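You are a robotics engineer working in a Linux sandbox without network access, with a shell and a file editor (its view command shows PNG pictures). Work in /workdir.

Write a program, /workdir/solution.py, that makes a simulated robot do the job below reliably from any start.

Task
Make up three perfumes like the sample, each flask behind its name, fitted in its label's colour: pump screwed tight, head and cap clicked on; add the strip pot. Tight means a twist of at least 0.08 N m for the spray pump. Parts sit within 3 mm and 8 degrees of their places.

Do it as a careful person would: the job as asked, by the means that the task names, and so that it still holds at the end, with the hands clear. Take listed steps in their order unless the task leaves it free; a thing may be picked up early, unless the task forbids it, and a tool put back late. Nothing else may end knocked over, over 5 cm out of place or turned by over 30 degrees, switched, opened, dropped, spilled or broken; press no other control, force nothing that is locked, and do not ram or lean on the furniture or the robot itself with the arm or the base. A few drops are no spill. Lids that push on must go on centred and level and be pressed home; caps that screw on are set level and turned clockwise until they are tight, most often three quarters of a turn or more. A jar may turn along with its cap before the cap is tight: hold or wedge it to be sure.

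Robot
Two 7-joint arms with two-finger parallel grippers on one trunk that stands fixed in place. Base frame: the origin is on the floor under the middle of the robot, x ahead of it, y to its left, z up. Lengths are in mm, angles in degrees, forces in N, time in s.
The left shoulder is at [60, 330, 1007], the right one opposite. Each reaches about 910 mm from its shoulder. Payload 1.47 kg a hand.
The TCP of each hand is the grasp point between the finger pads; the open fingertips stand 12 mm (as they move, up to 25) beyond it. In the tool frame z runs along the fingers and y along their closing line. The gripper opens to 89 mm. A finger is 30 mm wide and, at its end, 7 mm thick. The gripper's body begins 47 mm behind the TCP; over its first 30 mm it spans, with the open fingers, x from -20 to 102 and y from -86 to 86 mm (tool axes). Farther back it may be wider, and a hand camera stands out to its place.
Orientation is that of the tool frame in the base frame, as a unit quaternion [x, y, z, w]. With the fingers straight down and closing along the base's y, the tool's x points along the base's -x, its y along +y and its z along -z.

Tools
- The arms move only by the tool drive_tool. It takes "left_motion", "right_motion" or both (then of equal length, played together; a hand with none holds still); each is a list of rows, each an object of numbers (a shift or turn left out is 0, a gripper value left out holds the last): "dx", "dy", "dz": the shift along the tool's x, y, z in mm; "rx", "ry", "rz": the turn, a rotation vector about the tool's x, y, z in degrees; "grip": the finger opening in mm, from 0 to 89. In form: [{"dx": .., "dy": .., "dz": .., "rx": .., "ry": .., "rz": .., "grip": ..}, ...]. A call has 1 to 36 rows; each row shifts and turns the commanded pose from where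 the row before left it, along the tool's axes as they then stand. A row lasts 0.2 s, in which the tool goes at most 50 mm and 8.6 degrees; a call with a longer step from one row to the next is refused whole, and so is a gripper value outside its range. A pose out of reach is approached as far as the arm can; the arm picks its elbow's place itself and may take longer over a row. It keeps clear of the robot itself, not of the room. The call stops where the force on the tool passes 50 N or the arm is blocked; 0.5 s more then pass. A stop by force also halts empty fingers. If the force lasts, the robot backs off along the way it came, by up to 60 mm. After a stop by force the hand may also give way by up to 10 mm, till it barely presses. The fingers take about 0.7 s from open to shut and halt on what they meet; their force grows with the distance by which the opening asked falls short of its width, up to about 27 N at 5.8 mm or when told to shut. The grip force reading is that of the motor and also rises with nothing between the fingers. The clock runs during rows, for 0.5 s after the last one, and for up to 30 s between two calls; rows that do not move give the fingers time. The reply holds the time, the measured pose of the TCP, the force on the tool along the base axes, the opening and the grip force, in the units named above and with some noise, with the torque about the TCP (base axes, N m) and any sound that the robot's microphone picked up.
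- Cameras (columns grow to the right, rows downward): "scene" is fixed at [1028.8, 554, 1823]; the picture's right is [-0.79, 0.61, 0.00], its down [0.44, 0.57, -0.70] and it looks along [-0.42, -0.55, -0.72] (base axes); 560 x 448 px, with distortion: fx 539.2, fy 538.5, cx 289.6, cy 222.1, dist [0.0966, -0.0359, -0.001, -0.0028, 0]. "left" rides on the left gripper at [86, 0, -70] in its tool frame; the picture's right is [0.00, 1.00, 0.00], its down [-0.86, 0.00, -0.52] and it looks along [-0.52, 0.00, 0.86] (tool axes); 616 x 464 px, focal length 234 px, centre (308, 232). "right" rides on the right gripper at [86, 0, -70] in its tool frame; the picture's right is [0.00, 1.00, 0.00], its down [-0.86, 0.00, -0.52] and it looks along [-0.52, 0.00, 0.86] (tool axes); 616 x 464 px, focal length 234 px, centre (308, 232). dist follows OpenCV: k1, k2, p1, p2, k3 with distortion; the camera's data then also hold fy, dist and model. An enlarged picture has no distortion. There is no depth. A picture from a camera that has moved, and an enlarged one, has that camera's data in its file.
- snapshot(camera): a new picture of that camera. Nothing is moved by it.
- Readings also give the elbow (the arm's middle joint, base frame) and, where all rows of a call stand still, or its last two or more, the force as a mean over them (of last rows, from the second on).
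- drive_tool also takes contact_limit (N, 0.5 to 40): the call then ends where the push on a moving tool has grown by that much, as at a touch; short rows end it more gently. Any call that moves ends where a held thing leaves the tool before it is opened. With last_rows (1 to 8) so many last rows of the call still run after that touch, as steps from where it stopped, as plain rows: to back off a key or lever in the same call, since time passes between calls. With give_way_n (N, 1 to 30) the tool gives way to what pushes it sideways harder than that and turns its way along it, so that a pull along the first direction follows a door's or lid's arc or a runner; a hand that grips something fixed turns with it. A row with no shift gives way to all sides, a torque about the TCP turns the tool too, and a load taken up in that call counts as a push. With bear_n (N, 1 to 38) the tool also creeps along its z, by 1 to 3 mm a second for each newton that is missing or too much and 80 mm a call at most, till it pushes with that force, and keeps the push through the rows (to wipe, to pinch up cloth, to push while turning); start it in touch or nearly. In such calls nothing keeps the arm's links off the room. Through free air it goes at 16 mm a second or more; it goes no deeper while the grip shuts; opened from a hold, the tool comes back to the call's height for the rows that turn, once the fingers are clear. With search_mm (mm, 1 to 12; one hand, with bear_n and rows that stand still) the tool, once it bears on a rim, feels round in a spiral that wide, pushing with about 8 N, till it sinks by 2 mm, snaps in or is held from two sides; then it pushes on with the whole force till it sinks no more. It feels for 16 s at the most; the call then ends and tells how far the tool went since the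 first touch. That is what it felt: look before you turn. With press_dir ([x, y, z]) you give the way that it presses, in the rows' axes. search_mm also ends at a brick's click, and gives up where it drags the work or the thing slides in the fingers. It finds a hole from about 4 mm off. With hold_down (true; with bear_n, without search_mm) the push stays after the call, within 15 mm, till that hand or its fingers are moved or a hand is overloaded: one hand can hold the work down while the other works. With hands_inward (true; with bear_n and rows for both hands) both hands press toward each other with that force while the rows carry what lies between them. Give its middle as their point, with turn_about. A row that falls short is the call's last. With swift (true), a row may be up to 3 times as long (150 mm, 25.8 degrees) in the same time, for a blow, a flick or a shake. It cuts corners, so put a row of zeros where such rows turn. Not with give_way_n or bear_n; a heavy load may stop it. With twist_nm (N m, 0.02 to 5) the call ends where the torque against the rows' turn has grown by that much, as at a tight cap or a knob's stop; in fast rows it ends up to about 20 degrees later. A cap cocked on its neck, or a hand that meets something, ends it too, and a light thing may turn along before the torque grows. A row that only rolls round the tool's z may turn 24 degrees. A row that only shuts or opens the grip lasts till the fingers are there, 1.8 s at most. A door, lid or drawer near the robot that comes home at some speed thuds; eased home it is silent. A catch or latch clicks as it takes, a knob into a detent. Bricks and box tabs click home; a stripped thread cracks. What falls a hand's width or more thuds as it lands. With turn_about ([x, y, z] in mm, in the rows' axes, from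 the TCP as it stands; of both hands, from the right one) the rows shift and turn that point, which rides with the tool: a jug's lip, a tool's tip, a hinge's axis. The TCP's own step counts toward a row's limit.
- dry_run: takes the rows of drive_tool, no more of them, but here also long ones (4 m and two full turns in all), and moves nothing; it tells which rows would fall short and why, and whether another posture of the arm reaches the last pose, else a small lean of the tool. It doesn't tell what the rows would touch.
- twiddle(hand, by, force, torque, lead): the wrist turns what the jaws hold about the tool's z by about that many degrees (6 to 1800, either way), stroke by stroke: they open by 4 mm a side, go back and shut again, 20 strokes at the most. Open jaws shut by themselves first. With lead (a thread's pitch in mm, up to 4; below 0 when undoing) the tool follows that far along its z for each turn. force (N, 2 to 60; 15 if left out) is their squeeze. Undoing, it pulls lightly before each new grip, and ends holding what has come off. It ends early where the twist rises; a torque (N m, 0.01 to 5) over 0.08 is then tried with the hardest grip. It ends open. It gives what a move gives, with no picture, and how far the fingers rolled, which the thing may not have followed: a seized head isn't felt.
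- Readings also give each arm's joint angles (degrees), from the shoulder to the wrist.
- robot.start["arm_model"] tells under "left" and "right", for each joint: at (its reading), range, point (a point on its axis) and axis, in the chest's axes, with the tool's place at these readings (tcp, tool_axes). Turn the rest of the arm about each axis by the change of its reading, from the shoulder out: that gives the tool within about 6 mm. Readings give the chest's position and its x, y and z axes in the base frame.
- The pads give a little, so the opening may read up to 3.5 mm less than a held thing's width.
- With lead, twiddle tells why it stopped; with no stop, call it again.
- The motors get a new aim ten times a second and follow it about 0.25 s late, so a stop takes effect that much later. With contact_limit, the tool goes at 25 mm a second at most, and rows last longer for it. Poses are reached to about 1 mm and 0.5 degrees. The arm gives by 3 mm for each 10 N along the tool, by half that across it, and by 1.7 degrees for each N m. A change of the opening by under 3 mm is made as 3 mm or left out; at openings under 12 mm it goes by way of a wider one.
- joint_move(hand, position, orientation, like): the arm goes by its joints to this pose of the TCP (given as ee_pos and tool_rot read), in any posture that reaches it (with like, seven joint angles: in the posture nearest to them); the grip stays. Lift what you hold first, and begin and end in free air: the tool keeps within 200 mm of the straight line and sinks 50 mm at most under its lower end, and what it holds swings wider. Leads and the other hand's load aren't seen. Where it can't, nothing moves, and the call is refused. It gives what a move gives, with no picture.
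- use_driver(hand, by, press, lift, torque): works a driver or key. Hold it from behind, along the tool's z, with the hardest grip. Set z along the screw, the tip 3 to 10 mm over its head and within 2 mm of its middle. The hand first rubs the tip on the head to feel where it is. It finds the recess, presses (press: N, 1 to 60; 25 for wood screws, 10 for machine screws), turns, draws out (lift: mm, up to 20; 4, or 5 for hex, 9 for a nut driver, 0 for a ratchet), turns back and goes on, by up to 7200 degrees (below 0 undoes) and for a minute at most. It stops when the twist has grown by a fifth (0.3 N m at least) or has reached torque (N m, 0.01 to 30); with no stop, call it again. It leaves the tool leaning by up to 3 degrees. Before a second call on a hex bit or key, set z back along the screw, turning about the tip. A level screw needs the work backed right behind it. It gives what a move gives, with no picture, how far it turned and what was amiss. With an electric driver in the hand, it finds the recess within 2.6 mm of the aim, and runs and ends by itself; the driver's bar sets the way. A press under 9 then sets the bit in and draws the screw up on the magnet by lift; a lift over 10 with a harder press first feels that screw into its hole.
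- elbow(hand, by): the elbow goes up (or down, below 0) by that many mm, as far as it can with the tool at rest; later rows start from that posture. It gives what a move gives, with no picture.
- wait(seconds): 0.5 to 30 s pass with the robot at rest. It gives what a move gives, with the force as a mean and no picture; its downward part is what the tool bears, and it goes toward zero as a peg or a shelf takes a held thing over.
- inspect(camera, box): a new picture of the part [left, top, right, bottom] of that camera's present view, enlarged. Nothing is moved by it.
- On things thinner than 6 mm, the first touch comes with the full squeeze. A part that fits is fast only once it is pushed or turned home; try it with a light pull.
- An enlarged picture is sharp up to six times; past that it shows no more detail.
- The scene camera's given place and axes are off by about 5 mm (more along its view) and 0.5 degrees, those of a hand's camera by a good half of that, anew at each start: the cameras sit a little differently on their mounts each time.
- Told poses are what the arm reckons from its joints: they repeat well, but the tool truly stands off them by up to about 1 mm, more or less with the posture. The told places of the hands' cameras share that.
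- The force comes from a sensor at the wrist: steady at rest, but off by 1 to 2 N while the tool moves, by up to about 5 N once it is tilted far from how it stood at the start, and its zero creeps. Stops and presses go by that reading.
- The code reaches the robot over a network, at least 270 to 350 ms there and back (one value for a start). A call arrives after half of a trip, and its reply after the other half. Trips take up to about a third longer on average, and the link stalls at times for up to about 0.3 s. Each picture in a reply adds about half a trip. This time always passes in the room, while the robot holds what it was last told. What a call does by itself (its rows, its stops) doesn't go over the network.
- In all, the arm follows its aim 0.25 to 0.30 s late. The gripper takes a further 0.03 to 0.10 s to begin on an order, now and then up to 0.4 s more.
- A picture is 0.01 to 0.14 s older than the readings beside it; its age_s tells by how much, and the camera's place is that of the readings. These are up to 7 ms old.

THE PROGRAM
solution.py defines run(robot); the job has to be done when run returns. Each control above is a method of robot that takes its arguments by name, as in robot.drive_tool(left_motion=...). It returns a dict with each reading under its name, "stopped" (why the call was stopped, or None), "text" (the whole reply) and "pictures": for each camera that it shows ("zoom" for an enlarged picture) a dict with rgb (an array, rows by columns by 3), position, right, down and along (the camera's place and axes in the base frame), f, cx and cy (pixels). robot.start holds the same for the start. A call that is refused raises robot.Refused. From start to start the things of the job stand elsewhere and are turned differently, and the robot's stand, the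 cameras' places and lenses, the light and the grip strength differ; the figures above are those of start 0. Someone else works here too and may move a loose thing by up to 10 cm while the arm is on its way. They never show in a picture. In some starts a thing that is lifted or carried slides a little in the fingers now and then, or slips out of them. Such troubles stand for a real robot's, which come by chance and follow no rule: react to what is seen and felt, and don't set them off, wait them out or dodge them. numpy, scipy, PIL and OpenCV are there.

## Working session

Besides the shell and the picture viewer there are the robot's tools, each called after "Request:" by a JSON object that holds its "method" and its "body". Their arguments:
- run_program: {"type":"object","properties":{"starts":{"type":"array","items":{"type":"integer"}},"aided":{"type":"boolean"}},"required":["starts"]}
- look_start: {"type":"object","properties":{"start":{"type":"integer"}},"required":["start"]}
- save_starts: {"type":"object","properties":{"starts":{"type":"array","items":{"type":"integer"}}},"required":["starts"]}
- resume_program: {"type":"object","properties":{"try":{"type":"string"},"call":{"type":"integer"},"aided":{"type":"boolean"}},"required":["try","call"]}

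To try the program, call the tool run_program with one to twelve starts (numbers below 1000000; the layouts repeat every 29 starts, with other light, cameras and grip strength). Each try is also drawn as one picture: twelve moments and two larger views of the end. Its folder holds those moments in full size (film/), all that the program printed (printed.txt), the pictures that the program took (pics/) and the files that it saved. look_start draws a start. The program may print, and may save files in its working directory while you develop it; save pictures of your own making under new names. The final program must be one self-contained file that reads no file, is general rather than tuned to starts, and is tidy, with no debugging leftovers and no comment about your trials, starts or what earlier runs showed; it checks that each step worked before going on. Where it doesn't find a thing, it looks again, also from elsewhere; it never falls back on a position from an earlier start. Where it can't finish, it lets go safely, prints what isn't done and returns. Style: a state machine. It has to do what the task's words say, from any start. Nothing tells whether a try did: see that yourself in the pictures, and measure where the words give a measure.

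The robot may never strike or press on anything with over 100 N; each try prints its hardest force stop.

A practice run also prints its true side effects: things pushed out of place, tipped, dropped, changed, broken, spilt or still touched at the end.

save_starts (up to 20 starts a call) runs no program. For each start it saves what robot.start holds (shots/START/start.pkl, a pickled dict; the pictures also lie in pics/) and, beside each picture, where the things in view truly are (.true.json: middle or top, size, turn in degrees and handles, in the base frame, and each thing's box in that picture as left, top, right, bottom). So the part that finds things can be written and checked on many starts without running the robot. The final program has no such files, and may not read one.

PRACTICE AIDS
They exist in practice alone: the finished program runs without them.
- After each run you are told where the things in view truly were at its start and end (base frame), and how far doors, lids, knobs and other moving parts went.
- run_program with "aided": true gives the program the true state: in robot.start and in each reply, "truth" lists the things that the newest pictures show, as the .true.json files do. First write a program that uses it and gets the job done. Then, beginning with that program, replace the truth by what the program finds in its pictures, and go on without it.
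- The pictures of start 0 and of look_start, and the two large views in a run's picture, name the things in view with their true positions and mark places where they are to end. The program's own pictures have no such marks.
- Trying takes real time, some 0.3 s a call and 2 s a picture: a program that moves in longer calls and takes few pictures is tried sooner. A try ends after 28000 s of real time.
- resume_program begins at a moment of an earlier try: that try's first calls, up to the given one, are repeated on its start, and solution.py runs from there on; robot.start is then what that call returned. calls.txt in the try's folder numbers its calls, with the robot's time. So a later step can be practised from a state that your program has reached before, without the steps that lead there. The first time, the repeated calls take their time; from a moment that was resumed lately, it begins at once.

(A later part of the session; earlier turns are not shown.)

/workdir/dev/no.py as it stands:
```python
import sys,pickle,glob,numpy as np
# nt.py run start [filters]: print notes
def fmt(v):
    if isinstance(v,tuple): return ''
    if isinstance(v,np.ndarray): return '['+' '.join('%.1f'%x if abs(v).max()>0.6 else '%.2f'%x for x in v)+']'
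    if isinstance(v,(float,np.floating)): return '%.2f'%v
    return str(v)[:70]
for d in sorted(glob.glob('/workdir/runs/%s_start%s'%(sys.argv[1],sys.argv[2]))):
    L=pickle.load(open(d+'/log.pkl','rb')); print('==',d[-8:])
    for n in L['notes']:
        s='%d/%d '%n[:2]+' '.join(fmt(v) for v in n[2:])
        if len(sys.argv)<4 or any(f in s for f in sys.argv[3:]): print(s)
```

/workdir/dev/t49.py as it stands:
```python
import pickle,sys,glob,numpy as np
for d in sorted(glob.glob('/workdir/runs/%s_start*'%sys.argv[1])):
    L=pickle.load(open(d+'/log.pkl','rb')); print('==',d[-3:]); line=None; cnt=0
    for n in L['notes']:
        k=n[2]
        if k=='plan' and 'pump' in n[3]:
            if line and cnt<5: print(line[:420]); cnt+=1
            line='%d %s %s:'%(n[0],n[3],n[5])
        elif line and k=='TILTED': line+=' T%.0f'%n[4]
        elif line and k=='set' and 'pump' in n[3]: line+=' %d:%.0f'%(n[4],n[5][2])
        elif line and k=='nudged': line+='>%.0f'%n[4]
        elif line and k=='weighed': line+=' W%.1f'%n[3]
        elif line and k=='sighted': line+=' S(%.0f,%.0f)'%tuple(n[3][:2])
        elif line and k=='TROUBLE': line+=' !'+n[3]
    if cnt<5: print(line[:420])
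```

Request:
{"method": "run_program", "body": {"starts": [260,262,265,267,238,236], "aided": true}}

```text
start 260: the program ran to its end; ended at 793 s after 381 calls; force stops 0; side effects: none; picture: runs/045_start260/film.png
truly, at the start (base frame, mm): iris flask middle [616.0, 240.0, 799.0], turned -75.0 degrees; cedar flask middle [686.0, 240.0, 799.0], turned -110.0 degrees; rose flask middle [546.0, 240.0, 799.0], turned -82.0 degrees; strip pot middle [729.0, -361.0, 801.0], turned 13.0 degrees; spray pump middle [683.0, -140.0, 805.0], turned -90.0 degrees; spray head middle [537.0, -205.0, 774.0], turned -90.0 degrees; flask cap middle [697.0, 337.0, 782.0], turned 179.0 degrees; spray pump middle [547.0, -140.0, 805.0], turned -90.0 degrees; spray head middle [590.0, -214.0, 774.0], turned 111.0 degrees; flask cap middle [616.0, 318.0, 786.0], turned -90.0 degrees; spray pump middle [615.0, -140.0, 805.0], turned -90.0 degrees; spray head middle [637.0, -205.0, 774.0], turned -90.0 degrees; flask cap middle [546.0, 318.0, 786.0], turned -90.0 degrees; perfume stand middle [593.0, 50.0, 779.0], turned -90.0 degrees; craft board middle [615.0, 50.0, 787.0], turned -90.0 degrees; sample spray middle [703.0, 82.0, 818.0], turned -90.0 degrees
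truly, at the end (base frame, mm): iris flask middle [605.0, 142.0, 807.0], turned -88.0 degrees; cedar flask middle [605.0, 76.0, 807.0], turned -91.0 degrees; rose flask middle [604.0, 10.0, 807.0], turned -88.0 degrees; strip pot middle [729.0, -361.0, 801.0], turned 13.0 degrees; spray pump middle [605.0, 142.0, 819.0], turned -134.0 degrees; spray head middle [537.0, -205.0, 774.0], turned -90.0 degrees; flask cap middle [697.0, 339.0, 783.0], turned 90.0 degrees; spray pump middle [605.0, 76.0, 819.0], turned -32.0 degrees; spray head middle [589.0, -214.0, 774.0], turned 111.0 degrees; flask cap middle [616.0, 318.0, 786.0], turned -90.0 degrees; spray pump middle [604.0, 10.0, 819.0], turned -178.0 degrees; spray head middle [637.0, -205.0, 774.0], turned -90.0 degrees; flask cap middle [546.0, 318.0, 786.0], turned -90.0 degrees
truly, parts that move: palette lid turns from 0 (shut) to 115 (open) degrees: -0 at the start, -0 to -0 on the way, -0 at the end; right bench drawer slides from 0 (shut) to 280 (open) mm: 0 at the start, 0 to 0 on the way, 0 at the end
[78] carry: the left hand was stopped: stopped in row 5 (left hand): the held thing left the tool; the commanded pose is now the measured one
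not done: gold head, gold cap, black head, black cap, red head, red cap, strip pot
calls 381 t 793.0 cpu 73

start 262: the program ran to its end; ended at 721 s after 330 calls; force stops 0; side effects: none; picture: runs/045_start262/film.png
truly, at the start (base frame, mm): iris flask middle [648.0, 195.0, 799.0], turned 26.0 degrees; cedar flask middle [736.0, 190.0, 799.0], turned -110.0 degrees; rose flask middle [596.0, 190.0, 799.0], turned -82.0 degrees; strip pot middle [650.0, -304.0, 809.0], turned -115.0 degrees; spray pump middle [733.0, -190.0, 805.0], turned -90.0 degrees; spray head middle [587.0, -255.0, 774.0], turned -90.0 degrees; flask cap middle [736.0, 268.0, 786.0], turned -90.0 degrees; spray pump middle [611.0, -163.0, 779.0], turned 46.0 degrees; spray head middle [653.0, -241.0, 774.0], turned 77.0 degrees; flask cap middle [666.0, 268.0, 786.0], turned -90.0 degrees; spray pump middle [665.0, -190.0, 805.0], turned -90.0 degrees; spray head middle [687.0, -255.0, 774.0], turned -90.0 degrees; flask cap middle [605.0, 256.0, 782.0], turned 95.0 degrees; wiping sponge middle [850.0, -590.0, 775.0]; perfume stand middle [642.0, 0.0, 779.0], turned -90.0 degrees
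truly, at the end (base frame, mm): iris flask middle [655.0, 92.0, 807.0], turned 92.0 degrees; cedar flask middle [654.0, 26.0, 807.0], turned -88.0 degrees; rose flask middle [654.0, -40.0, 807.0], turned -88.0 degrees; strip pot middle [650.0, -304.0, 809.0], turned -115.0 degrees; spray pump middle [655.0, 92.0, 819.0], turned -130.0 degrees; spray head middle [587.0, -255.0, 774.0], turned -90.0 degrees; flask cap middle [736.0, 268.0, 786.0], turned -90.0 degrees; spray pump middle [654.0, 26.0, 819.0], turned 138.0 degrees; spray head middle [653.0, -241.0, 774.0], turned 77.0 degrees; flask cap middle [666.0, 268.0, 786.0], turned -90.0 degrees; spray pump middle [654.0, -40.0, 819.0], turned -56.0 degrees; spray head middle [687.0, -255.0, 774.0], turned -90.0 degrees; flask cap middle [608.0, 255.0, 783.0], turned -33.0 degrees
truly, parts that move: palette lid turns from 0 (shut) to 115 (open) degrees: -0 at the start, -0 to -0 on the way, -0 at the end; right bench drawer slides from 0 (shut) to 280 (open) mm: 0 at the start, 0 to 0 on the way, 0 at the end
not done: gold head, gold cap, black head, black cap, red head, red cap, strip pot
calls 330 t 720.5 cpu 50

start 265: the program ran to its end; ended at 713 s after 324 calls; force stops 0; side effects: none; picture: runs/045_start265/film.png
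truly, at the start (base frame, mm): iris flask middle [616.0, 140.0, 799.0], turned -75.0 degrees; cedar flask middle [670.0, 139.0, 799.0], turned 11.0 degrees; rose flask middle [563.0, 155.0, 799.0], turned 173.0 degrees; strip pot middle [708.0, -367.0, 809.0], turned 46.0 degrees; spray pump middle [683.0, -240.0, 805.0], turned -90.0 degrees; spray head middle [540.0, -317.0, 774.0], turned -15.0 degrees; flask cap middle [686.0, 218.0, 786.0], turned -90.0 degrees; spray pump middle [547.0, -240.0, 805.0], turned -90.0 degrees; spray head middle [587.0, -305.0, 774.0], turned -90.0 degrees; flask cap middle [630.0, 223.0, 782.0], turned 46.0 degrees; spray pump middle [629.0, -271.0, 779.0], turned 133.0 degrees; spray head middle [637.0, -305.0, 774.0], turned -90.0 degrees; flask cap middle [546.0, 218.0, 786.0], turned -90.0 degrees; perfume stand middle [592.0, -50.0, 779.0], turned -90.0 degrees; craft board middle [615.0, -50.0, 787.0], turned -90.0 degrees; sample spray middle [702.0, -18.0, 818.0], turned -90.0 degrees
truly, at the end (base frame, mm): iris flask middle [605.0, 42.0, 807.0], turned -88.0 degrees; cedar flask middle [605.0, -24.0, 807.0], turned -88.0 degrees; rose flask middle [605.0, -90.0, 807.0], turned 92.0 degrees; strip pot middle [708.0, -367.0, 809.0], turned 46.0 degrees; spray pump middle [605.0, 42.0, 819.0], turned -60.0 degrees; spray head middle [540.0, -317.0, 774.0], turned -15.0 degrees; flask cap middle [686.0, 218.0, 786.0], turned -90.0 degrees; spray pump middle [605.0, -24.0, 819.0], turned -44.0 degrees; spray head middle [587.0, -305.0, 774.0], turned -90.0 degrees; flask cap middle [629.0, 225.0, 783.0], turned 126.0 degrees; spray pump middle [605.0, -90.0, 819.0], turned -154.0 degrees; spray head middle [637.0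, -305.0, 774.0], turned -90.0 degrees; flask cap middle [546.0, 218.0, 786.0], turned -90.0 degrees
truly, parts that move: palette lid turns from 0 (shut) to 115 (open) degrees: -0 at the start, -0 to -0 on the way, -0 at the end
not done: gold head, gold cap, black head, black cap, red head, red cap, strip pot
calls 324 t 712.6 cpu 50

start 267: the program ran to its end; ended at 2085 s after 857 calls; force stops 0; side effects: none; picture: runs/045_start267/film.png
truly, at the start (base frame, mm): iris flask middle [616.0, 140.0, 799.0], turned -75.0 degrees; cedar flask middle [686.0, 140.0, 799.0], turned -110.0 degrees; rose flask middle [546.0, 140.0, 799.0], turned -82.0 degrees; strip pot middle [516.0, -346.0, 809.0], turned 78.0 degrees; spray pump middle [683.0, -240.0, 805.0], turned -90.0 degrees; spray head middle [537.0, -305.0, 774.0], turned -90.0 degrees; flask cap middle [686.0, 218.0, 786.0], turned -90.0 degrees; spray pump middle [535.0, -267.0, 779.0], turned 84.0 degrees; spray head middle [587.0, -305.0, 774.0], turned -90.0 degrees; flask cap middle [616.0, 218.0, 786.0], turned -90.0 degrees; spray pump middle [631.0, -265.0, 779.0], turned 140.0 degrees; spray head middle [637.0, -305.0, 774.0], turned -90.0 degrees; flask cap middle [546.0, 218.0, 786.0], turned -90.0 degrees; perfume stand middle [592.0, -50.0, 779.0], turned -90.0 degrees; craft board middle [615.0, -50.0, 787.0], turned -90.0 degrees; sample spray middle [702.0, -18.0, 818.0], turned -90.0 degrees
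truly, at the end (base frame, mm): iris flask middle [604.0, 42.0, 807.0], turned -88.0 degrees; cedar flask middle [661.0, -47.0, 781.0], turned 0.0 degrees; rose flask middle [604.0, -90.0, 807.0], turned -88.0 degrees; strip pot middle [516.0, -346.0, 809.0], turned 78.0 degrees; spray pump middle [604.0, 42.0, 819.0], turned -177.0 degrees; spray head middle [537.0, -305.0, 774.0], turned -90.0 degrees; flask cap middle [686.0, 218.0, 786.0], turned -90.0 degrees; spray pump middle [661.0, -29.0, 781.0], turned 180.0 degrees; spray head middle [587.0, -305.0, 774.0], turned -90.0 degrees; flask cap middle [616.0, 218.0, 786.0], turned -90.0 degrees; spray pump middle [604.0, -90.0, 819.0], turned 165.0 degrees; spray head middle [637.0, -305.0, 774.0], turned -90.0 degrees; flask cap middle [546.0, 218.0, 786.0], turned -90.0 degrees
truly, parts that move: palette lid turns from 0 (shut) to 115 (open) degrees: -0 at the start, -0 to -0 on the way, -0 at the end; right bench drawer slides from 0 (shut) to 280 (open) mm: 0 at the start, 0 to 0 on the way, 0 at the end
[471] set: the black pump does not go to its place
look: the blue glass flask is not where it was seen
plan: there is no way to take the blue glass flask now
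plan: there is no way to take the black pump now
plan: there is no way to take the blue glass flask now
plan: there is no way to take the black pump now
plan: there is no way to take the blue glass flask now
plan: there is no way to take the black pump now
plan: there is no way to take the blue glass flask now
plan: there is no way to take the black pump now
plan: there is no way to take the blue glass flask now
plan: there is no way to take the black pump now
plan: there is no way to take the blue glass flask now
plan: there is no way to take the black pump now
plan: there is no way to take the blue glass flask now
plan: there is no way to take the black pump now
plan: there is no way to take the blue glass flask now
plan: there is no way to take the black pump now
plan: there is no way to take the blue glass flask now
plan: there is no way to take the black pump now
plan: there is no way to take the blue glass flask now
plan: there is no way to take the black pump now
plan: there is no way to take the blue glass flask now
plan: there is no way to take the black pump now
plan: there is no way to take the blue glass flask now
plan: there is no way to take the black pump now
not done: gold head, gold cap, blue glass flask, black pump, black head, black cap, red head, red cap, strip pot
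calls 857 t 2085.0 cpu 946

start 238: the program ran to its end; ended at 748 s after 356 calls; force stops 0; side effects: none; picture: runs/045_start238/film.png
truly, at the start (base frame, mm): iris flask middle [616.0, 140.0, 799.0], turned -75.0 degrees; cedar flask middle [686.0, 140.0, 799.0], turned -110.0 degrees; rose flask middle [546.0, 140.0, 799.0], turned -82.0 degrees; strip pot middle [516.0, -346.0, 809.0], turned 78.0 degrees; spray pump middle [683.0, -240.0, 805.0], turned -90.0 degrees; spray head middle [537.0, -305.0, 774.0], turned -90.0 degrees; flask cap middle [686.0, 218.0, 786.0], turned -90.0 degrees; spray pump middle [535.0, -267.0, 779.0], turned 84.0 degrees; spray head middle [587.0, -305.0, 774.0], turned -90.0 degrees; flask cap middle [616.0, 218.0, 786.0], turned -90.0 degrees; spray pump middle [631.0, -265.0, 779.0], turned 140.0 degrees; spray head middle [637.0, -305.0, 774.0], turned -90.0 degrees; flask cap middle [546.0, 218.0, 786.0], turned -90.0 degrees; perfume stand middle [592.0, -50.0, 779.0], turned -90.0 degrees; craft board middle [615.0, -50.0, 787.0], turned -90.0 degrees; sample spray middle [702.0, -18.0, 818.0], turned -90.0 degrees
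truly, at the end (base frame, mm): iris flask middle [604.0, 42.0, 807.0], turned -88.0 degrees; cedar flask middle [604.0, -24.0, 807.0], turned -88.0 degrees; rose flask middle [604.0, -90.0, 807.0], turned -88.0 degrees; strip pot middle [515.0, -346.0, 809.0], turned 78.0 degrees; spray pump middle [604.0, 42.0, 819.0], turned -85.0 degrees; spray head middle [537.0, -305.0, 774.0], turned -90.0 degrees; flask cap middle [685.0, 218.0, 786.0], turned -90.0 degrees; spray pump middle [604.0, -24.0, 819.0], turned -160.0 degrees; spray head middle [587.0, -305.0, 774.0], turned -90.0 degrees; flask cap middle [615.0, 218.0, 786.0], turned -90.0 degrees; spray pump middle [604.0, -90.0, 819.0], turned 168.0 degrees; spray head middle [637.0, -305.0, 774.0], turned -90.0 degrees; flask cap middle [545.0, 218.0, 786.0], turned -90.0 degrees
truly, parts that move: palette lid turns from 0 (shut) to 115 (open) degrees: -0 at the start, -0 to -0 on the way, -0 at the end; right bench drawer slides from 0 (shut) to 280 (open) mm: 0 at the start, 0 to 0 on the way, 0 at the end
not done: gold head, gold cap, black head, black cap, red head, red cap, strip pot
calls 356 t 747.9 cpu 56

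start 236: the program ran to its end; ended at 748 s after 346 calls; force stops 0; side effects: none; picture: runs/045_start236/film.png
truly, at the start (base frame, mm): iris flask middle [615.0, 140.0, 799.0], turned -75.0 degrees; cedar flask middle [670.0, 139.0, 799.0], turned 11.0 degrees; rose flask middle [563.0, 155.0, 799.0], turned 173.0 degrees; strip pot middle [708.0, -367.0, 809.0], turned 46.0 degrees; spray pump middle [684.0, -240.0, 805.0], turned -90.0 degrees; spray head middle [540.0, -317.0, 774.0], turned -15.0 degrees; flask cap middle [686.0, 218.0, 786.0], turned -90.0 degrees; spray pump middle [548.0, -240.0, 805.0], turned -90.0 degrees; spray head middle [588.0, -305.0, 774.0], turned -90.0 degrees; flask cap middle [630.0, 223.0, 782.0], turned 46.0 degrees; spray pump middle [629.0, -271.0, 779.0], turned 133.0 degrees; spray head middle [638.0, -305.0, 774.0], turned -90.0 degrees; flask cap middle [546.0, 218.0, 786.0], turned -90.0 degrees; nail polish cap middle [760.0, 361.0, 799.0], turned -88.0 degrees; nail polish cap middle [762.0, 407.0, 799.0], turned -102.0 degrees; tool pot middle [795.0, 310.0, 810.0], turned -90.0 degrees
truly, at the end (base frame, mm): iris flask middle [605.0, 42.0, 807.0], turned -88.0 degrees; cedar flask middle [605.0, -24.0, 807.0], turned -88.0 degrees; rose flask middle [605.0, -90.0, 807.0], turned 91.0 degrees; strip pot middle [708.0, -367.0, 809.0], turned 46.0 degrees; spray pump middle [605.0, 42.0, 819.0], turned -172.0 degrees; spray head middle [540.0, -317.0, 774.0], turned -15.0 degrees; flask cap middle [686.0, 218.0, 786.0], turned -90.0 degrees; spray pump middle [605.0, -24.0, 819.0], turned -31.0 degrees; spray head middle [587.0, -305.0, 774.0], turned -90.0 degrees; flask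 cap middle [629.0, 226.0, 783.0], turned 126.0 degrees; spray pump middle [605.0, -90.0, 819.0], turned -161.0 degrees; spray head middle [637.0, -305.0, 774.0], turned -90.0 degrees; flask cap middle [546.0, 218.0, 786.0], turned -90.0 degrees
truly, parts that move: palette lid turns from 0 (shut) to 115 (open) degrees: -0 at the start, -0 to -0 on the way, -0 at the end; right bench drawer slides from 0 (shut) to 280 (open) mm: 0 at the start, 0 to 0 on the way, 0 at the end
not done: gold head, gold cap, black head, black cap, red head, red cap, strip pot
calls 346 t 747.6 cpu 52
```

```bash
cd /workdir/dev; python3 t49.py 045; python3 no.py 045 267 "black pump" weighed | grep -v -e offers -e scan | grep -E "set|nudged|weigh" | head -14 | cut -c1-80
```

```text
== 236
133 gold pump r3.5 0/29>0/-79 w21: T0 0:3>0
200 black pump r3.4 0/-67>0/-29 w21: T-4 0:-4
265 red pump r15.5 12/95>12/20 w17 REST: 12:0
284 red pump l7.1 9/-9>80/90 w21: T0 80:6>1
== 238
133 gold pump r3.5 0/21>0/-4 w21: T0 0:0
196 black pump r18.9 12/63>12/20 w17 REST: 12:-0
214 red pump r15.9 24/-96>23/-9 w17 REST: 24:2
235 red pump l7.9 9/128>80/90 w21: T0 80:0
298 black pump l8.4 9/-9>80/86 w21: T0 80:3>2
== 260
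172 gold pump r5.0 20/32>20/-45 w21: T-4 20:-3
236 black pump l4.3 9/-72>10/-21 w21: T0 10:13 W0.1 S(12,0) 12:46 W0.3 S(8,0) 8:4>4>-0
323 red pump r3.4 0/72>0/-31 w21: T-4 0:-3
== 262
123 gold pump r5.0 20/39>20/-39 w21: T-4 20:1
184 black pump r15.5 12/57>0/-82 w17 REST: 0:-0
203 red pump r3.6 0/-72>0/-56 w21: T0 0:4>-0
274 black pump r8.3 9/6>80/-83 w21: T0 80:-1
== 265
122 gold pump r3.6 0/-5>0/-4 w21: T-4 0:-3
183 black pump r3.4 0/-51>0/-29 w21: T-4 0:-0
245 red pump r15.0 24/-79>23/98 w17 REST: 24:-1
266 red pump l7.1 9/-92>80/90 w21: T-4 80:1
== 267
126 gold pump r3.5 0/52>0/-64 w21: T0 0:-0
191 black pump r23.5 12/64>12/20 w17 REST: 12:-0
208 red pump r19.0 12/-100>23/-10 w17 REST: 24:-0
227 red pump l8.1 9/133>80/90 w21: T-4 80:3>-1
293 black pump l8.4 9/-7>80/86 w21: T0 80:6>5>4 W0.5 S(51,-2) 62:15 W0.1 S(51,-2) 62:15 W0.1 S(51,-2) 62:15 W0.2 S(49,8) 60:16 W0.7 S(51,2) 62:15 W0.3 S(51,-2) 62:15 W-0.1 S(51,0) 62:16 W0.1 S(51,-2) 62:14 W0.2 S(51,2) 62:17 W0.2 S(51,0) 62:15 W0.2 S(51,2) 62:16 W-0.1 S(51,-0) 62:16 W0.0 S(51,-0) 62:14 W0.2 S(51,-0) !SET
200/36 set black pump 12 [-1.2 0.1 -0.0]
302/45 set black pump 80 [1.9 0.8 5.6]
305/45 nudged black pump 5.47
306/45 nudged black pump 4.27
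308/45 weighed 0.50
319/48 set black pump 62 [1.4 -0.7 14.9]
321/48 weighed 0.10
331/51 set black pump 62 [0.9 -0.0 14.9]
333/51 weighed 0.10
343/54 set black pump 62 [0.6 0.2 15.1]
345/54 weighed 0.20
355/57 set black pump 60 [0.5 -1.4 16.1]
357/57 weighed 0.70
367/60 set black pump 62 [0.2 0.4 15.1]
```

```bash
cd /workdir/dev; ls; wc -l p*.py; cat final.sh build.sh
```

```text
a1.py
a2.py
a3.py
a4.py
aside.py
build.sh
cal.pkl
cl.py
clr.py
dbg.py
drop.py
drop2.py
drop3.py
e1.py
e2.py
e3.py
e4.py
e5.py
e6.py
e7.py
e8.py
e9.py
fin.py
final.sh
final_v43.txt
final_v44.txt
ih.py
lib0.py
light.pkl
lv.py
mc.py
no.py
off.py
p0_base.py
p1_arm.py
p2_view.py
p3_stand.py
p4_things.py
p5_site.py
p6_plan.py
p7_job.py
peek.py
peek2.py
pr.py
sol_v2_dbg.txt
st.py
sta.py
swivel.py
t1.py
t10.py
t11.py
t12.py
t13.py
t14.py
t15.py
t16.py
t17.py
t18.py
t19.py
t2.py
t20.py
t21.py
t22.py
t23.py
t24.py
t25.py
t26.py
t27.py
t28.py
t29.py
t3.py
t30.py
t31.py
t32.py
t33.py
t34.py
t35.py
t36.py
t37.py
t38.py
t39.py
t4.py
t40.py
t41.py
t42.py
t43.py
t44.py
t45.py
t46.py
t47.py
t48.py
t49.py
t5.py
t50.py
t51.py
t52.py
t53.py
t54.py
t55.py
t56.py
t57.py
t58.py
t59.py
t6.py
t60.py
t61.py
t62.py
t63.py
t7.py
t8.py
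t9.py
tilt.py
unused.py
v3
v41
v43
v45
v46
v47
v48
v49
vis0.py
  109 p0_base.py
  251 p1_arm.py
  137 p2_view.py
  166 p3_stand.py
  204 p4_things.py
  150 p5_site.py
  277 p6_plan.py
  657 p7_job.py
   13 peek.py
   15 peek2.py
   13 pr.py
 1992 total
#!/bin/sh
# the tidy build: modules without the logging lines
cd /workdir/dev && cat p[0-9]*.py | grep -v '^ *note(' > ../solution.py
#!/bin/bash
cd /workdir/dev; cat p[0-9]*.py "$@" > ../solution.py; python3 -m py_compile ../solution.py
```

```bash
cd /workdir/dev; cat p7_job.py
```

```text
# ---------------------------------------------------------------- the job

COLOURS = ("gold", "black", "red")
GLASSES = ("yellow glass", "blue glass", "pink glass")
# The height of a part's middle over the stand: when it is set on, and when it is home.
HEIGHTS = {"flask": (12, 12), "pump": (51.3, 45.3), "head": (67.5, 62), "cap": (69, 57), "pot": (11, 11)}
THREAD_PITCH, TIGHT_TWIST = 2.0, 0.15
FLASK_WEIGHT, TOUCH, PRESS_IN_GRIP, PRESS_FROM_TOP = 0.75, 4.0, 13.0, 38.0
OVER_ALL = 868.0
MAX_TRIES, MAX_SCANS = 14, 70


class State(Enum):
    SURVEY = auto()
    SCAN = auto()
    CHOOSE = auto()
    LOOK = auto()
    PLAN = auto()
    PICK = auto()
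    CARRY = auto()
    SET = auto()
    RELEASE = auto()
    SCREW = auto()
    PUSH = auto()
    CHECK = auto()
    RECOVER = auto()
    INSPECT = auto()
    FINISH = auto()
    END = auto()


@dataclass(eq=False)
class Step:
    """Bringing one part home. It is set on at entry, ends at seat, and builds on the step before."""
    part: Part
    entry: Pose
    seat: Pose
    before: "Step" = None
    tries: int = 0
    turned: float = 0.0
    fast: bool = False
    done: bool = False

    @property
    def rank(self):
        return list(HEIGHTS).index(self.part.kind)

    @property
    def travel(self):
        return self.entry.p[2] - self.seat.p[2]

    @property
    def distance(self):
        return np.linalg.norm(self.part.pose.p - self.seat.p) if self.part.pose else 0.0

    @property
    def clicks(self):
        return self.part.kind in ("head", "cap")

    @property
    def below(self):
        """The steps that this one builds on, from the flask up."""
        return self.before.below + [self.before] if self.before else []

    @property
    def ready(self):
        return not self.done and self.tries < MAX_TRIES and all(step.done for step in self.below)

    @property
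    def placed(self):
        """Whether the part is at its place, home or not."""
        if self.part.pose is None:
            return False
        off = self.part.pose.p - self.seat.p
        return np.hypot(*off[:2]) < 4 and -3 < off[2] < self.travel + 3 and self.part.pose.R[2, 2] > 0.98

    def finishing(self):
        """The state that follows when the part is at its place."""
        if self.fast or self.part.kind in ("flask", "pot"):
            return State.CHECK
        return State.PUSH if self.clicks else State.SCREW


def read_colours(views, things):
    """Gives each of three things, as lists of faces (points, normal), another of the three colours."""
    shares = np.zeros((3, 3))
    for row, faces in zip(shares, things):
        for view, (points, normal) in itertools.product(views, faces):
            facing = max(unit(view.camera.p - points.mean(0)) @ normal - 0.15, 0)
            row += [facing * view.lookup(view.paints[colour], view.project(points)).mean() for colour in COLOURS]
        row /= row.sum() + 1e-6
    note("colours", shares.ravel())
    order = max(itertools.permutations(range(3)), key=lambda order: shares[range(3), order].sum())
    return [COLOURS[k] for k in order]


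def label_faces(flask):
    points = np.array([(13, y, z) for y in range(-12, 13, 3) for z in range(-12, 13, 3)], float)
    return [(flask.pose(points * (side, 1, 1)), side * flask.pose.R[:, 0]) for side in (1, -1) if flask.pose]


def plate_faces(stand, pocket):
    return [(stand(rectangle(vec(PLATE_X, pocket[1], 0), vec(*PLATE_SIZE) - 4)[0]), Z)]


def raised(pose, level):
    return pose.shifted(Z * max(level - pose.p[2], 0))


class Hands:
    """Both arms at the site. One works at a time, while the other is out of the way."""

    def __init__(self, robot):
        self.robot, self.readings = robot, dict(robot.start)
        self.arms = [Arm(robot, name, self.readings) for name in SHOULDERS]
        self.site = self.arm = self.part = self.held = None
        self.scans = 0

    # -- moving about

    def load(self):
        """The corners of the held part in the tool frame."""
        return NO_POINTS if self.held is None else self.held(self.part.shape.corners)

    def hover(self, pose, opening):
        """The pose above this one at which the hand and its load are clear of everything."""
        return raised(pose, Room(self.site).level([pose], opening, self.load()))

    def way(self, room, start, goal, openings, load):
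        """The corners of a way up, over everything and down to the goal."""
        path = [start] + self.arm.between(start, goal, 12)
        level = max(room.level(path, opening, load) for opening in openings)
        return [raised(start, level), raised(goal, level), goal]

    def reach(self, goal, opening=None):
        """Takes the hand to the goal, if need be by way of a pose nearer the shoulder; tells if it can."""
        arm, ways = self.arm, [[goal]]
        if self.site:
            middle = (arm.aim.p + goal.p) / 2
            inward = unit((arm.shoulder - middle) * (1, 1, 0))
            easy = Pose(vec(*(middle + 90 * inward)[:2], max(middle[2], 960)), tool_axes(heading(-inward), 0))
            room, openings = Room(self.site), {arm.opening, arm.opening if opening is None else opening}
            direct, there, onward = (self.way(room, a, b, openings, self.load())
                                     for a, b in ((arm.aim, goal), (arm.aim, easy), (easy, goal)))
            ways = [direct, there + onward]
        for corners in ways:
            corners = [b for a, b in zip([arm.aim] + corners, corners)
                       if not np.allclose(a.p, b.p) or a.turn_to(b) > 0.01]
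            if not corners or arm.can_follow(corners):
                arm.go(*corners or [goal], opening=opening)
                return True
        return False

    def lift(self):
        """Raises the working hand straight up, clear of everything."""
        self.arm.go(self.hover(self.arm.aim, self.arm.opening), step=15)

    def park(self):
        rest = Pose(vec(340, 470 * self.arm.side, 1080), tool_axes(0, 0))
        if not (np.linalg.norm(self.arm.aim.p - rest.p) < 20 or self.reach(rest) or self.arm.swing_to(rest)):
            raise Trouble(f"the {self.arm.name} hand does not get out of the way")

    def use(self, arm):
        """Makes this the working arm, in a posture that leaves its joints room."""
        if self.arm not in (None, arm):
            self.park()
        self.arm = arm
        if arm.wound and self.held is None:
            self.park()
            arm.swing_to(Pose(vec(620, 280 * arm.side, 1010), tool_axes(0, 0)))

    def travel(self, arm, goal, opening=None):
        self.use(arm)
        return self.reach(goal, opening)

    def approach(self, arm, poses, opening):
        """Brings the hand above the first of these poses, if it can then go through them all."""
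        self.use(arm)
        over = self.hover(poses[0], opening)
        return arm.can_follow([over, *poses]) and self.reach(over, opening)

    # -- looking

    def close_up(self, part, pose):
        """A picture of the part at that pose, without what other parts hide of it."""
        view = self.arm.look_at(pose.p, np.linalg.norm(part.shape.corners, axis=1).max() + 14)
        nearer = [other for other in self.site.parts
                  if other is not part and other.pose and view.scale(other.pose.p) > view.scale(pose.p)]
        view.hide_behind(self.site.tops, [corners for other in nearer for corners in other.bodies])
        return view

    def face(self, point, sight, without=None):
        """Brings a camera to where it sees the point from about that direction; tells if it can."""
        room = Room(self.site, without)
        for arm in sorted(self.arms, key=lambda arm: np.linalg.norm(arm.shoulder - point) - 60 * (arm is self.arm)):
            if any(self.travel(arm, pose) for pose in plan_look(room, arm, point, sight)[:4]):
                return True
        return False

    def stand_views(self, arm, stand):
        """Views of the stand from five sides."""
        point, views = stand.p + Y * 25 * arm.side, []
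        for turn in (0, -45, 45, -85 * arm.side, 85 * arm.side):
            options = []
            for share, lean, above in itertools.product((1, 0.7), (20, 31, 40), (12, 22)):
                yaw = heading(point - arm.shoulder) + turn * share
                poses = (viewpoint(point, distance, yaw, lean, above) for distance in range(190, 300, 5))
                pose = next(pose for pose in poses if pose(hand_points(30)[0])[:, 2].min() > OVER_ALL)
                options.append((arm.strain(pose.p, pose.R) - 10 * share + pose.p[2] / 100, pose))
            if any(self.travel(arm, pose, 30.0) for pose in best_first(options)[:3]):
                views.append(arm.picture((308, 175), 1.33))
        return views

    def survey_views(self, arm, board):
        """Views of this arm's half of the board, from other places each time."""
        views, shift = [], (self.scans > 1) * 45 * (rot(Z * 137.5 * self.scans) @ X)
        for x, y in ((-60, 130), (-60, 300), (-150, 230), (37, 215)):
            point = board.p + (x, y * arm.side, 0) + shift
            if self.travel(arm, viewpoint(point, 300, 0, 31), OPEN):
                views.append(arm.picture((308, 145 + 50 * (x > 0)), 1.6))
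        return views


class Job(Hands):
    """The state machine. Each state is a method that returns the next state."""

    def __init__(self, robot):
        super().__init__(robot)
        self.steps, self.views = [], []
        self.step = self.move = None
        self.inspections = 0

    def run(self):
        state, stuck = State.SURVEY, 0
        while state is not State.END:
            try:
                state, stuck = getattr(self, state.name.lower())(), 0
            except (Trouble, self.robot.Refused) as trouble:
                print(f"{state.name.lower()}: {trouble}")
                stuck += 1
                state = State.RECOVER if stuck < 4 else State.FINISH

    # -- finding things

    def survey(self):
        """Finds the stand, the board and the parts, and calibrates the hands' cameras on the stand."""
        self.scans += 1
        self.use(self.arms[1])
        former, stand = self.site, self.find_stand(self.arms[0])
        board = former.board if self.steps else stand @ Pose(-STAND)
        stands, views = [], []
        for arm in self.arms:
            close, wide = self.stand_views(arm, stand), self.survey_views(arm, board)
            if len(close) < 2 or len(wide) < 2:
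                raise Trouble(f"the {arm.name} camera does not get to the stand")
            arm.mount, seen, agreement = calibrate(close + wide, stand)
            note("calibrated", len(close), len(wide), agreement)
            if agreement < 0.35:
                raise Trouble("the pictures of the stand do not agree")
            arm.white = white_of(close + wide, board)
            for view in wide:
                view.white = arm.white
                view.hide_behind([])
            stands.append(seen)
            views += wide
        stand = upright(np.mean([s.p for s in stands], 0), np.mean([heading(s.R[:, 0]) for s in stands]))
        for arm, seen in zip(self.arms, stands):
            arm.bias = seen.p - stand.p
        self.site = Site(stand, find_board(views, board))
        self.site.note_clutter(views)
        if self.steps:
            self.follow_stand(former, views)
        else:
            self.list_steps(views)
        return State.CHOOSE

    def find_stand(self, arm):
        """The stand's rough pose, from as many places above the table as it takes."""
        views = []
        for x, y in ((580, 100), (580, -50), (460, 100), (700, 100), (580, 250)):
            if self.travel(arm, viewpoint(vec(x, y, STAND_Z), 330, 0, 31), OPEN):
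                views.append(arm.picture((308, 232), 1.0))
                match, stand = spot_stand(views)
                note("spot", len(views), match, stand.p, heading(stand.R[:, 0]))
                if match > 0.7 - 0.04 * len(views):
                    return stand
        raise Trouble("the stand was not found")

    def list_steps(self, views):
        """Finds the parts, and matches flasks, name plates and fittings by their colour."""
        site = self.site
        flasks = [Part("flask", glass, f"{glass} flask") for glass in GLASSES]
        fittings = [Part(kind, colour, f"{colour} {kind}") for kind in ("pump", "head", "cap") for colour in COLOURS]
        pot = Part("pot", "pink", "strip pot")
        site.parts = [*flasks, *fittings, pot, Part("sample", "green glass", "sample")]
        site.search(site.parts, views)
        if sum(flask.pose is None for flask in flasks) > 1:
            raise Trouble("the flasks were not found")
        pockets = dict(zip(read_colours(views, [plate_faces(site.stand, pocket) for pocket in POCKETS]), POCKETS))
        stacks = [(pockets[colour], [flask] + [part for part in fittings if part.paint == colour])
                  for flask, colour in zip(flasks, read_colours(views, [label_faces(flask) for flask in flasks]))]
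        for pocket, parts in stacks + [(POT_POCKET, [pot])]:
            step = None
            for part in parts:
                step = Step(part, *(site.stand @ upright(pocket + Z * z) for z in HEIGHTS[part.kind]), before=step)
                self.steps.append(step)

    def follow_stand(self, former, views):
        """Carries the steps over from the former site: the stand has been moved, with all that is on it."""
        moved = self.site.stand @ former.stand.inverse()
        placed = [step.part for step in self.steps if step.placed]
        for part in placed:
            part.pose = moved @ part.pose
        for step in self.steps:
            step.entry, step.seat = moved @ step.entry, moved @ step.seat
            step.part.hints = [moved @ hint for hint in step.part.hints]
        self.site.parts = former.parts
        self.site.search([part for part in former.parts if part not in placed], views)
        note("moved", self.site.stand.p - former.stand.p, heading(moved.R[:, 0]), self.arms[0].bias)

    def scan(self):
        """Checks that the stand has not been moved, and looks anew for all parts that are not at their places."""
        self.scans += 1
        views = []
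        for arm in sorted(self.arms, key=lambda arm: arm is not self.arm):
            views += self.survey_views(arm, self.site.board)
        wanted = [step.part for step in self.steps if step.tries or step is self.step]
        self.site.search([step.part for step in self.steps if not step.placed], views, wanted)
        note("scan", [(s.part.name, s.part.pose and (s.part.pose.p.round().tolist(), s.part.standing)) for s in self.steps if not s.placed])
        note("stand", stand_likeness(views, self.site.stand))
        return State.CHOOSE if stand_likeness(views, self.site.stand) > 0.55 else State.SURVEY

    def choose(self):
        """Takes up the next step: flasks, pumps, heads, caps, and then the pot; of each kind, the farthest first."""
        ready = [step for step in self.steps if step.ready]
< truncated lines 337-358 >
...ore, pose.p - part.pose.p, pose)
        placed = part is self.step.part and self.step.placed
        if 0.25 < score < 0.93 and (part.misses or self.step.tries > 1) and not (placed and self.step.before):
            score, pose = self.look_around(pose)
        # On its flask, a part is seen against another of the same colour.
        if score < (0.3 if placed else 0.5 if self.step.tries > 2 else 0.55):
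            print(f"look: the {part.name} is not where it was seen")
            part.pose, part.decoys = None, part.decoys + [part.pose.p]
            return State.SCAN
        part.pose = part.right_way_round(self.views, pose)
        return self.step.finishing() if part is self.step.part and self.step.placed else State.PLAN

    def look_around(self, pose):
        """The part's likeness and pose as seen from several sides: after a fall it may lean on something."""
        part = self.part
        for side in (Y, -Y, -X):
            if len(self.views) < 4 and self.face(pose.p, unit(side + Z), part):
                self.views.append(self.close_up(part, pose))
        resting, leaning = self.site.settle(part, self.views, pose), self.site.leaning(part, self.views, pose.p)
        note("around", part, len(self.views), resting[0], leaning[0], leaning[1].p, angle_between(leaning[1].R[:, 2], Z), resting[1], leaning[1])
        return leaning if leaning[0] > resting[0] + 0.04 else resting

    # -- moving a part

    def plan(self):
        """Chooses the arm and the grasp; where there is none, this part or one in its way is moved aside."""
        part, step = self.part, self.step
        room, plans = Room(self.site, part), []
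        if part is step.part:
            plans += plan_moves(room, self.arms, part, step.seat if step.clicks else step.entry)[:12]
        if part is not step.part or step.tries > 2:
            plans += plan_aside(room, self.arms, part, step.part.pose.p)[:8]
        for plan in plans:
            self.use(plan.arm)
            pick, put = plan.start @ plan.grasp, plan.goal @ plan.grasp
            onward = self.way(room, pick, put, [plan.width], plan.grasp.inverse()(part.shape.corners))
            if self.approach(plan.arm, [pick, *onward], plan.opening):
                self.move = plan
                part.misses += [pick.R, put.R]
                note("plan", part, plans.index(plan), plan)
                return State.PICK
        print(f"plan: there is no way to take the {part.name} now")
        loose = [other.part for other in self.steps if other is not step and other.part.pose and not other.placed]
        near = best_first([(gap if gap < 90 else np.inf, other) for other in loose
                           for gap in [np.linalg.norm(other.pose.p - step.part.pose.p)]])
        if part is step.part and step.tries > 1 and near:
            self.part = near[(step.tries - 2) % len(near)]
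            return State.LOOK
        return State.CHOOSE

    def still_there(self, pose):
        """Checks in a new picture, unless it is hidden there, that the part has not moved."""
        part, view = self.part, self.close_up(self.part, pose)
        score, seen = self.site.settle(part, [view], pose)
        note("there", part, score, seen.p - pose.p, part.in_sight(view, pose), pose)
        if part.in_sight(view, pose) > 0.7 and (score < 0.3 or np.linalg.norm(seen.p - pose.p) > 6):
            raise Trouble(f"the {part.name} is not where it was seen")
        return view

    def pick(self):
        """Goes down around the part, looking before and after, and takes hold of it."""
        arm, part, plan = self.arm, self.part, self.move
        yaw_play = 0.001 if part.shape.round and part.standing else 5
        views = self.views + [self.still_there(plan.start)]
        start = part.fitted(views, plan.start, vec(3, 3, 0.2, 0.2, 0.2, yaw_play), (1.5, 1))
        if arm.feel(start @ plan.grasp, TOUCH + 1, step=4.5):
            raise Trouble(f"the hand met something beside the {part.name}")
        self.still_there(start)
        width = arm.grip(0)
        note("grip", part, width, plan.width)
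        if not -4 < width - plan.width < 2:
            raise Trouble(f"the {part.name} is not between the fingers")
        held, planned = arm.pose.inverse() @ start, plan.grasp.inverse()
        pitch = rotvec(held.R @ planned.R.T)[1]
        self.held = Pose(vec(held.p[0], planned.p[1], held.p[2]), rot(Y * pitch) @ planned.R)
        part.pose, part.decoys, part.hints = None, [], []
        return State.CARRY

    def holding(self):
        return self.held is not None and -5 < self.arm.opening - self.move.width < 3

    def goal(self):
        """The hand's pose at which the held part is set down or set on."""
        goal = self.move.goal
        if self.move.final:
            goal = Pose(self.step.entry.p + self.arm.bias, goal.R)
        return goal @ self.held.inverse()

    def carry(self):
        if not self.reach(self.hover(self.goal(), self.arm.opening)):
            raise Trouble(f"there is no way for the {self.part.name}")
        return State.SET

    def set(self):
        """Lowers the part till it touches; where it does not go in, lifts it and tries a little aside."""
        arm, part = self.arm, self.part
        arm.clicked = caught = False
        if self.move.final:
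            part.hints = [self.step.entry, self.step.seat]
        for attempt in range(14):
            goal = self.goal().shifted(rot(Z * 137.5 * attempt) @ X * 0.9 * math.sqrt(attempt))
            if attempt and not arm.can_follow([self.hover(goal, arm.opening), goal]):
                break
            arm.go(self.hover(goal, arm.opening))
            weight = arm.weigh() if part.kind == "pump" else None
            touched = arm.feel(goal.shifted(-20 * Z), TOUCH)
            if not self.holding():
                raise Trouble(f"the {part.name} has left the fingers")
            note("set", part, round(float(angle_between(goal.R[:, 2], -Z))), arm.pose.p - goal.p)
            if not touched:
                break
            short = arm.pose.p[2] - goal.p[2]
            if short < 8 and (caught or not self.move.final or self.engages(goal.p[2])):
                return State.RELEASE
            self.lift()
            if part.kind == "pump" and not caught:
                # A pump that has caught its thread brings the flask along.
                note("weighed", arm.weigh() - weight)
                caught = short < 8 and arm.weigh() - weight > 0.65 * FLASK_WEIGHT
                if short > 5.5 and not caught:
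                    self.sight_tube()
        for flask in self.step.below[:1]:
            flask.done = False
        raise Trouble(f"the {part.name} does not go to its place")

    def sight_tube(self):
        """Looks how the pump is tilted between the pads, since its tube has missed."""
        arm, start, views = self.arm, self.arm.aim, []
        for back in (100, 50, 0):
            arm.go(start.shifted(vec(-back, 0, 15)))
            views.append(arm.look_at(arm.pose(self.held.p), 45))
        note("swivel", self.part, self.held, 0)
        self.held = self.part.tilted_in_grip(views, self.held)
        note("sighted", self.held.R[:, 2] * 57.3)

    def engages(self, level):
        """Presses a fitting on that has touched; tells if it is on far enough to let go of it."""
        arm, step = self.arm, self.step
        if step.clicks:
            arm.press(PRESS_IN_GRIP, level - step.travel - 1.5)
            note("pressed", self.part, arm.clicked, arm.pose.p[2] - level)
            return arm.clicked or level - arm.pose.p[2] > 0.35 * step.travel
        if self.part.kind == "pump" and arm.pose.p[2] - level > 2:
            arm.press(TOUCH + 2, level + 1)
            note("nudged", self.part, arm.pose.p[2] - level)
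            if arm.pose.p[2] - level > 2:
                arm.feel(arm.aim.shifted(-12 * Z), TOUCH)
                note("nudged", self.part, arm.pose.p[2] - level)
            return arm.pose.p[2] - level < 3
        return True

    def release(self):
        """Lets go of the part and lifts the hand clear."""
        self.part.pose, self.part.misses, self.held = self.move.goal, [], None
        self.step.turned = 0.0
        self.arm.grip(self.move.opening)
        self.lift()
        if not self.move.final:
            return State.CHOOSE
        self.step.fast = self.step.clicks and self.arm.clicked
        return self.step.finishing()

    # -- making a part fast

    def screw(self):
        """Turns the pump clockwise, stroke by stroke, till two strokes in a row meet the twist."""
        part, step = self.part, self.step
        width = 2 * part.shape.half[0]
        opening, part.pose = width + 2 * FINGER_PLAY, step.seat

        def hand(turn, turned):
            height = max(step.travel - turned * THREAD_PITCH / 360, 0)
            return upright(step.seat.p + arm.bias + Z * height, -turn) @ first.shifted(-step.seat.p)

        for arm, first, sweep in plan_stroke(Room(self.site, part), self.arms, part)[:40:4]:
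            if self.approach(arm, [hand(0, 0), hand(sweep / 2, math.inf), hand(sweep, math.inf)], opening):
                break
        else:
            raise Trouble(f"no hand can turn the {part.name}")
        turns, tight = np.linspace(0, sweep, math.ceil(sweep / 8) + 1), 0
        stopped = arm.feel(hand(0, step.turned), TOUCH + 1, step=4.5)
        while tight < 2:
            if stopped or abs(arm.grip(0) - width) > 3:
                part.pose = None
                raise Trouble(f"the {part.name} is not between the fingers")
            stopped = arm.follow([hand(t, step.turned + t) for t in turns[1:]], twist_nm=TIGHT_TWIST)
            turn = (heading(first.R[:, 1]) - heading(arm.pose.R[:, 1]) + 20) % 360 - 20
            step.turned += turn
            note("stroke", part, turn, step.turned, stopped, arm.read("moment"), arm.read("contact_force"))
            tight = tight + 1 if stopped and "torque" in stopped and (not tight or turn < 40) else 0
            arm.grip(opening)
            if step.turned > 2000 * step.tries:
                raise Trouble(f"the {part.name} does not get tight")
            back = [hand(t, step.turned) for t in turns[::-1] if t < max(turn, 0) + 4]
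            stopped = tight < 2 and arm.follow(back)
        step.fast = step.turned * THREAD_PITCH / 360 > step.travel / 2
        self.lift()
        if not step.fast:
            raise Trouble(f"the {part.name} jams before it is down")
        return State.CHECK

    def push(self):
        """Presses the head or the cap home from above, with shut fingers."""
        part, step = self.part, self.step
        for arm, pose in plan_push(Room(self.site, part), self.arms, step.seat(Z * part.shape.half[2]))[:40:4]:
            home = pose.shifted(arm.bias)
            if self.approach(arm, [home.shifted(6 * Z), home], 0.0):
                break
        else:
            raise Trouble(f"no hand can press on the {part.name}")
        arm.grip(0)
        arm.clicked = False
        touched = arm.feel(home.shifted(-5.5 * Z), TOUCH)
        if not arm.clicked and (not touched or arm.pose.p[2] < home.p[2] - 4):
            part.pose = None
            raise Trouble(f"the {part.name} is not on its flask")
        load, height = arm.press(PRESS_FROM_TOP, home.p[2] - 4)
        self.lift()
        note("pushed", part, arm.clicked, load, height - home.p[2])
        step.fast = arm.clicked or load > PRESS_FROM_TOP - 4 and abs(height - home.p[2]) < 2
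        if not step.fast:
            raise Trouble(f"the {part.name} did not click")
        return State.CHECK

    # -- checking

    def is_home(self, step):
        """Looks whether a part is at its seat."""
        part, seat = step.part, step.seat.shifted(self.arm.bias)
        view = self.close_up(part, seat)
        seen = part.fitted([view], seat, vec(2, 2, 1, 1, 1, 2), (2.5, 1.5, 1))
        score = part.likeness([view], seen)[0]
        note("check", part, score, seen.p - seat.p)
        return score > 0.3 and np.linalg.norm(seen.p - seat.p) < 4

    def confirm(self, step):
        """Books the step as done if its part is at home: a pump or a head as felt, the others as seen."""
        step.done = (step.part.kind in ("pump", "head") or self.is_home(step)
                     or self.face(step.seat.p, Z, step.part) and self.is_home(step))
        step.part.pose = step.seat if step.done else None
        step.fast &= step.done
        if not step.done:
            print(f"check: the {step.part.name} is not at its place")
        return step.done

    def check(self):
        return State.CHOOSE if self.confirm(self.step) else State.SCAN

    def inspect(self):
        """Looks once more at the top part of each perfume and at the pot."""
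        self.inspections += 1
        tops = [step for step in self.steps if step.done and step.part.kind in ("cap", "pot")]
        if self.inspections > 3 or not self.face(self.site.stand(50 * Z), Z):
            return State.FINISH
        return State.FINISH if all([self.confirm(step) for step in tops]) else State.SCAN

    # -- ending

    def let_go(self):
        """Puts down what the working hand holds and lifts it clear."""
        arm = self.arm
        arm.aim = arm.pose
        if self.holding():
            # The part may have slid in the fingers, so it is carried with room to spare below it.
            held, self.held = self.held, self.held.shifted(-25 * arm.pose.R[2])
            self.lift()
            for goal in plan_rest(Room(self.site), arm, self.part, held, self.move.width)[:8]:
                if self.reach(self.hover(goal, arm.opening)):
                    break
            arm.feel(arm.aim.shifted(Z * (TABLE_Z - arm.aim.p[2])), TOUCH)
            self.part.pose = arm.pose @ held
        self.held = None
        if arm.read("grip_force") > 5:
            arm.grip(min(arm.opening + 2 * FINGER_PLAY, OPEN))
        arm.go(raised(self.hover(arm.aim, arm.opening), min(arm.aim.p[2] + 30, 900)), step=15)

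    def recover(self):
        if not self.steps:
            return State.SURVEY if self.scans < 4 else State.FINISH
        if self.held is not None and not self.holding():
            # A part that has slipped keeps its turn, since it may now lie in the way of the others.
            self.step.tries -= 1
        self.let_go()
        return State.SCAN if self.scans < MAX_SCANS else State.FINISH

    def finish(self):
        """Takes the hands away and tells what is not done."""
        try:
            if self.steps:
                self.let_go()
            self.park()
        except (Trouble, self.robot.Refused) as trouble:
            print(f"finish: {trouble}")
        undone = [step.part.name for step in self.steps if not step.done] if self.steps else ["the whole job"]
        print("not done: " + ", ".join(undone) if undone else "done: three perfumes and the strip pot are on the stand")
        return State.END


def run(robot):
    Job(robot).run()
```

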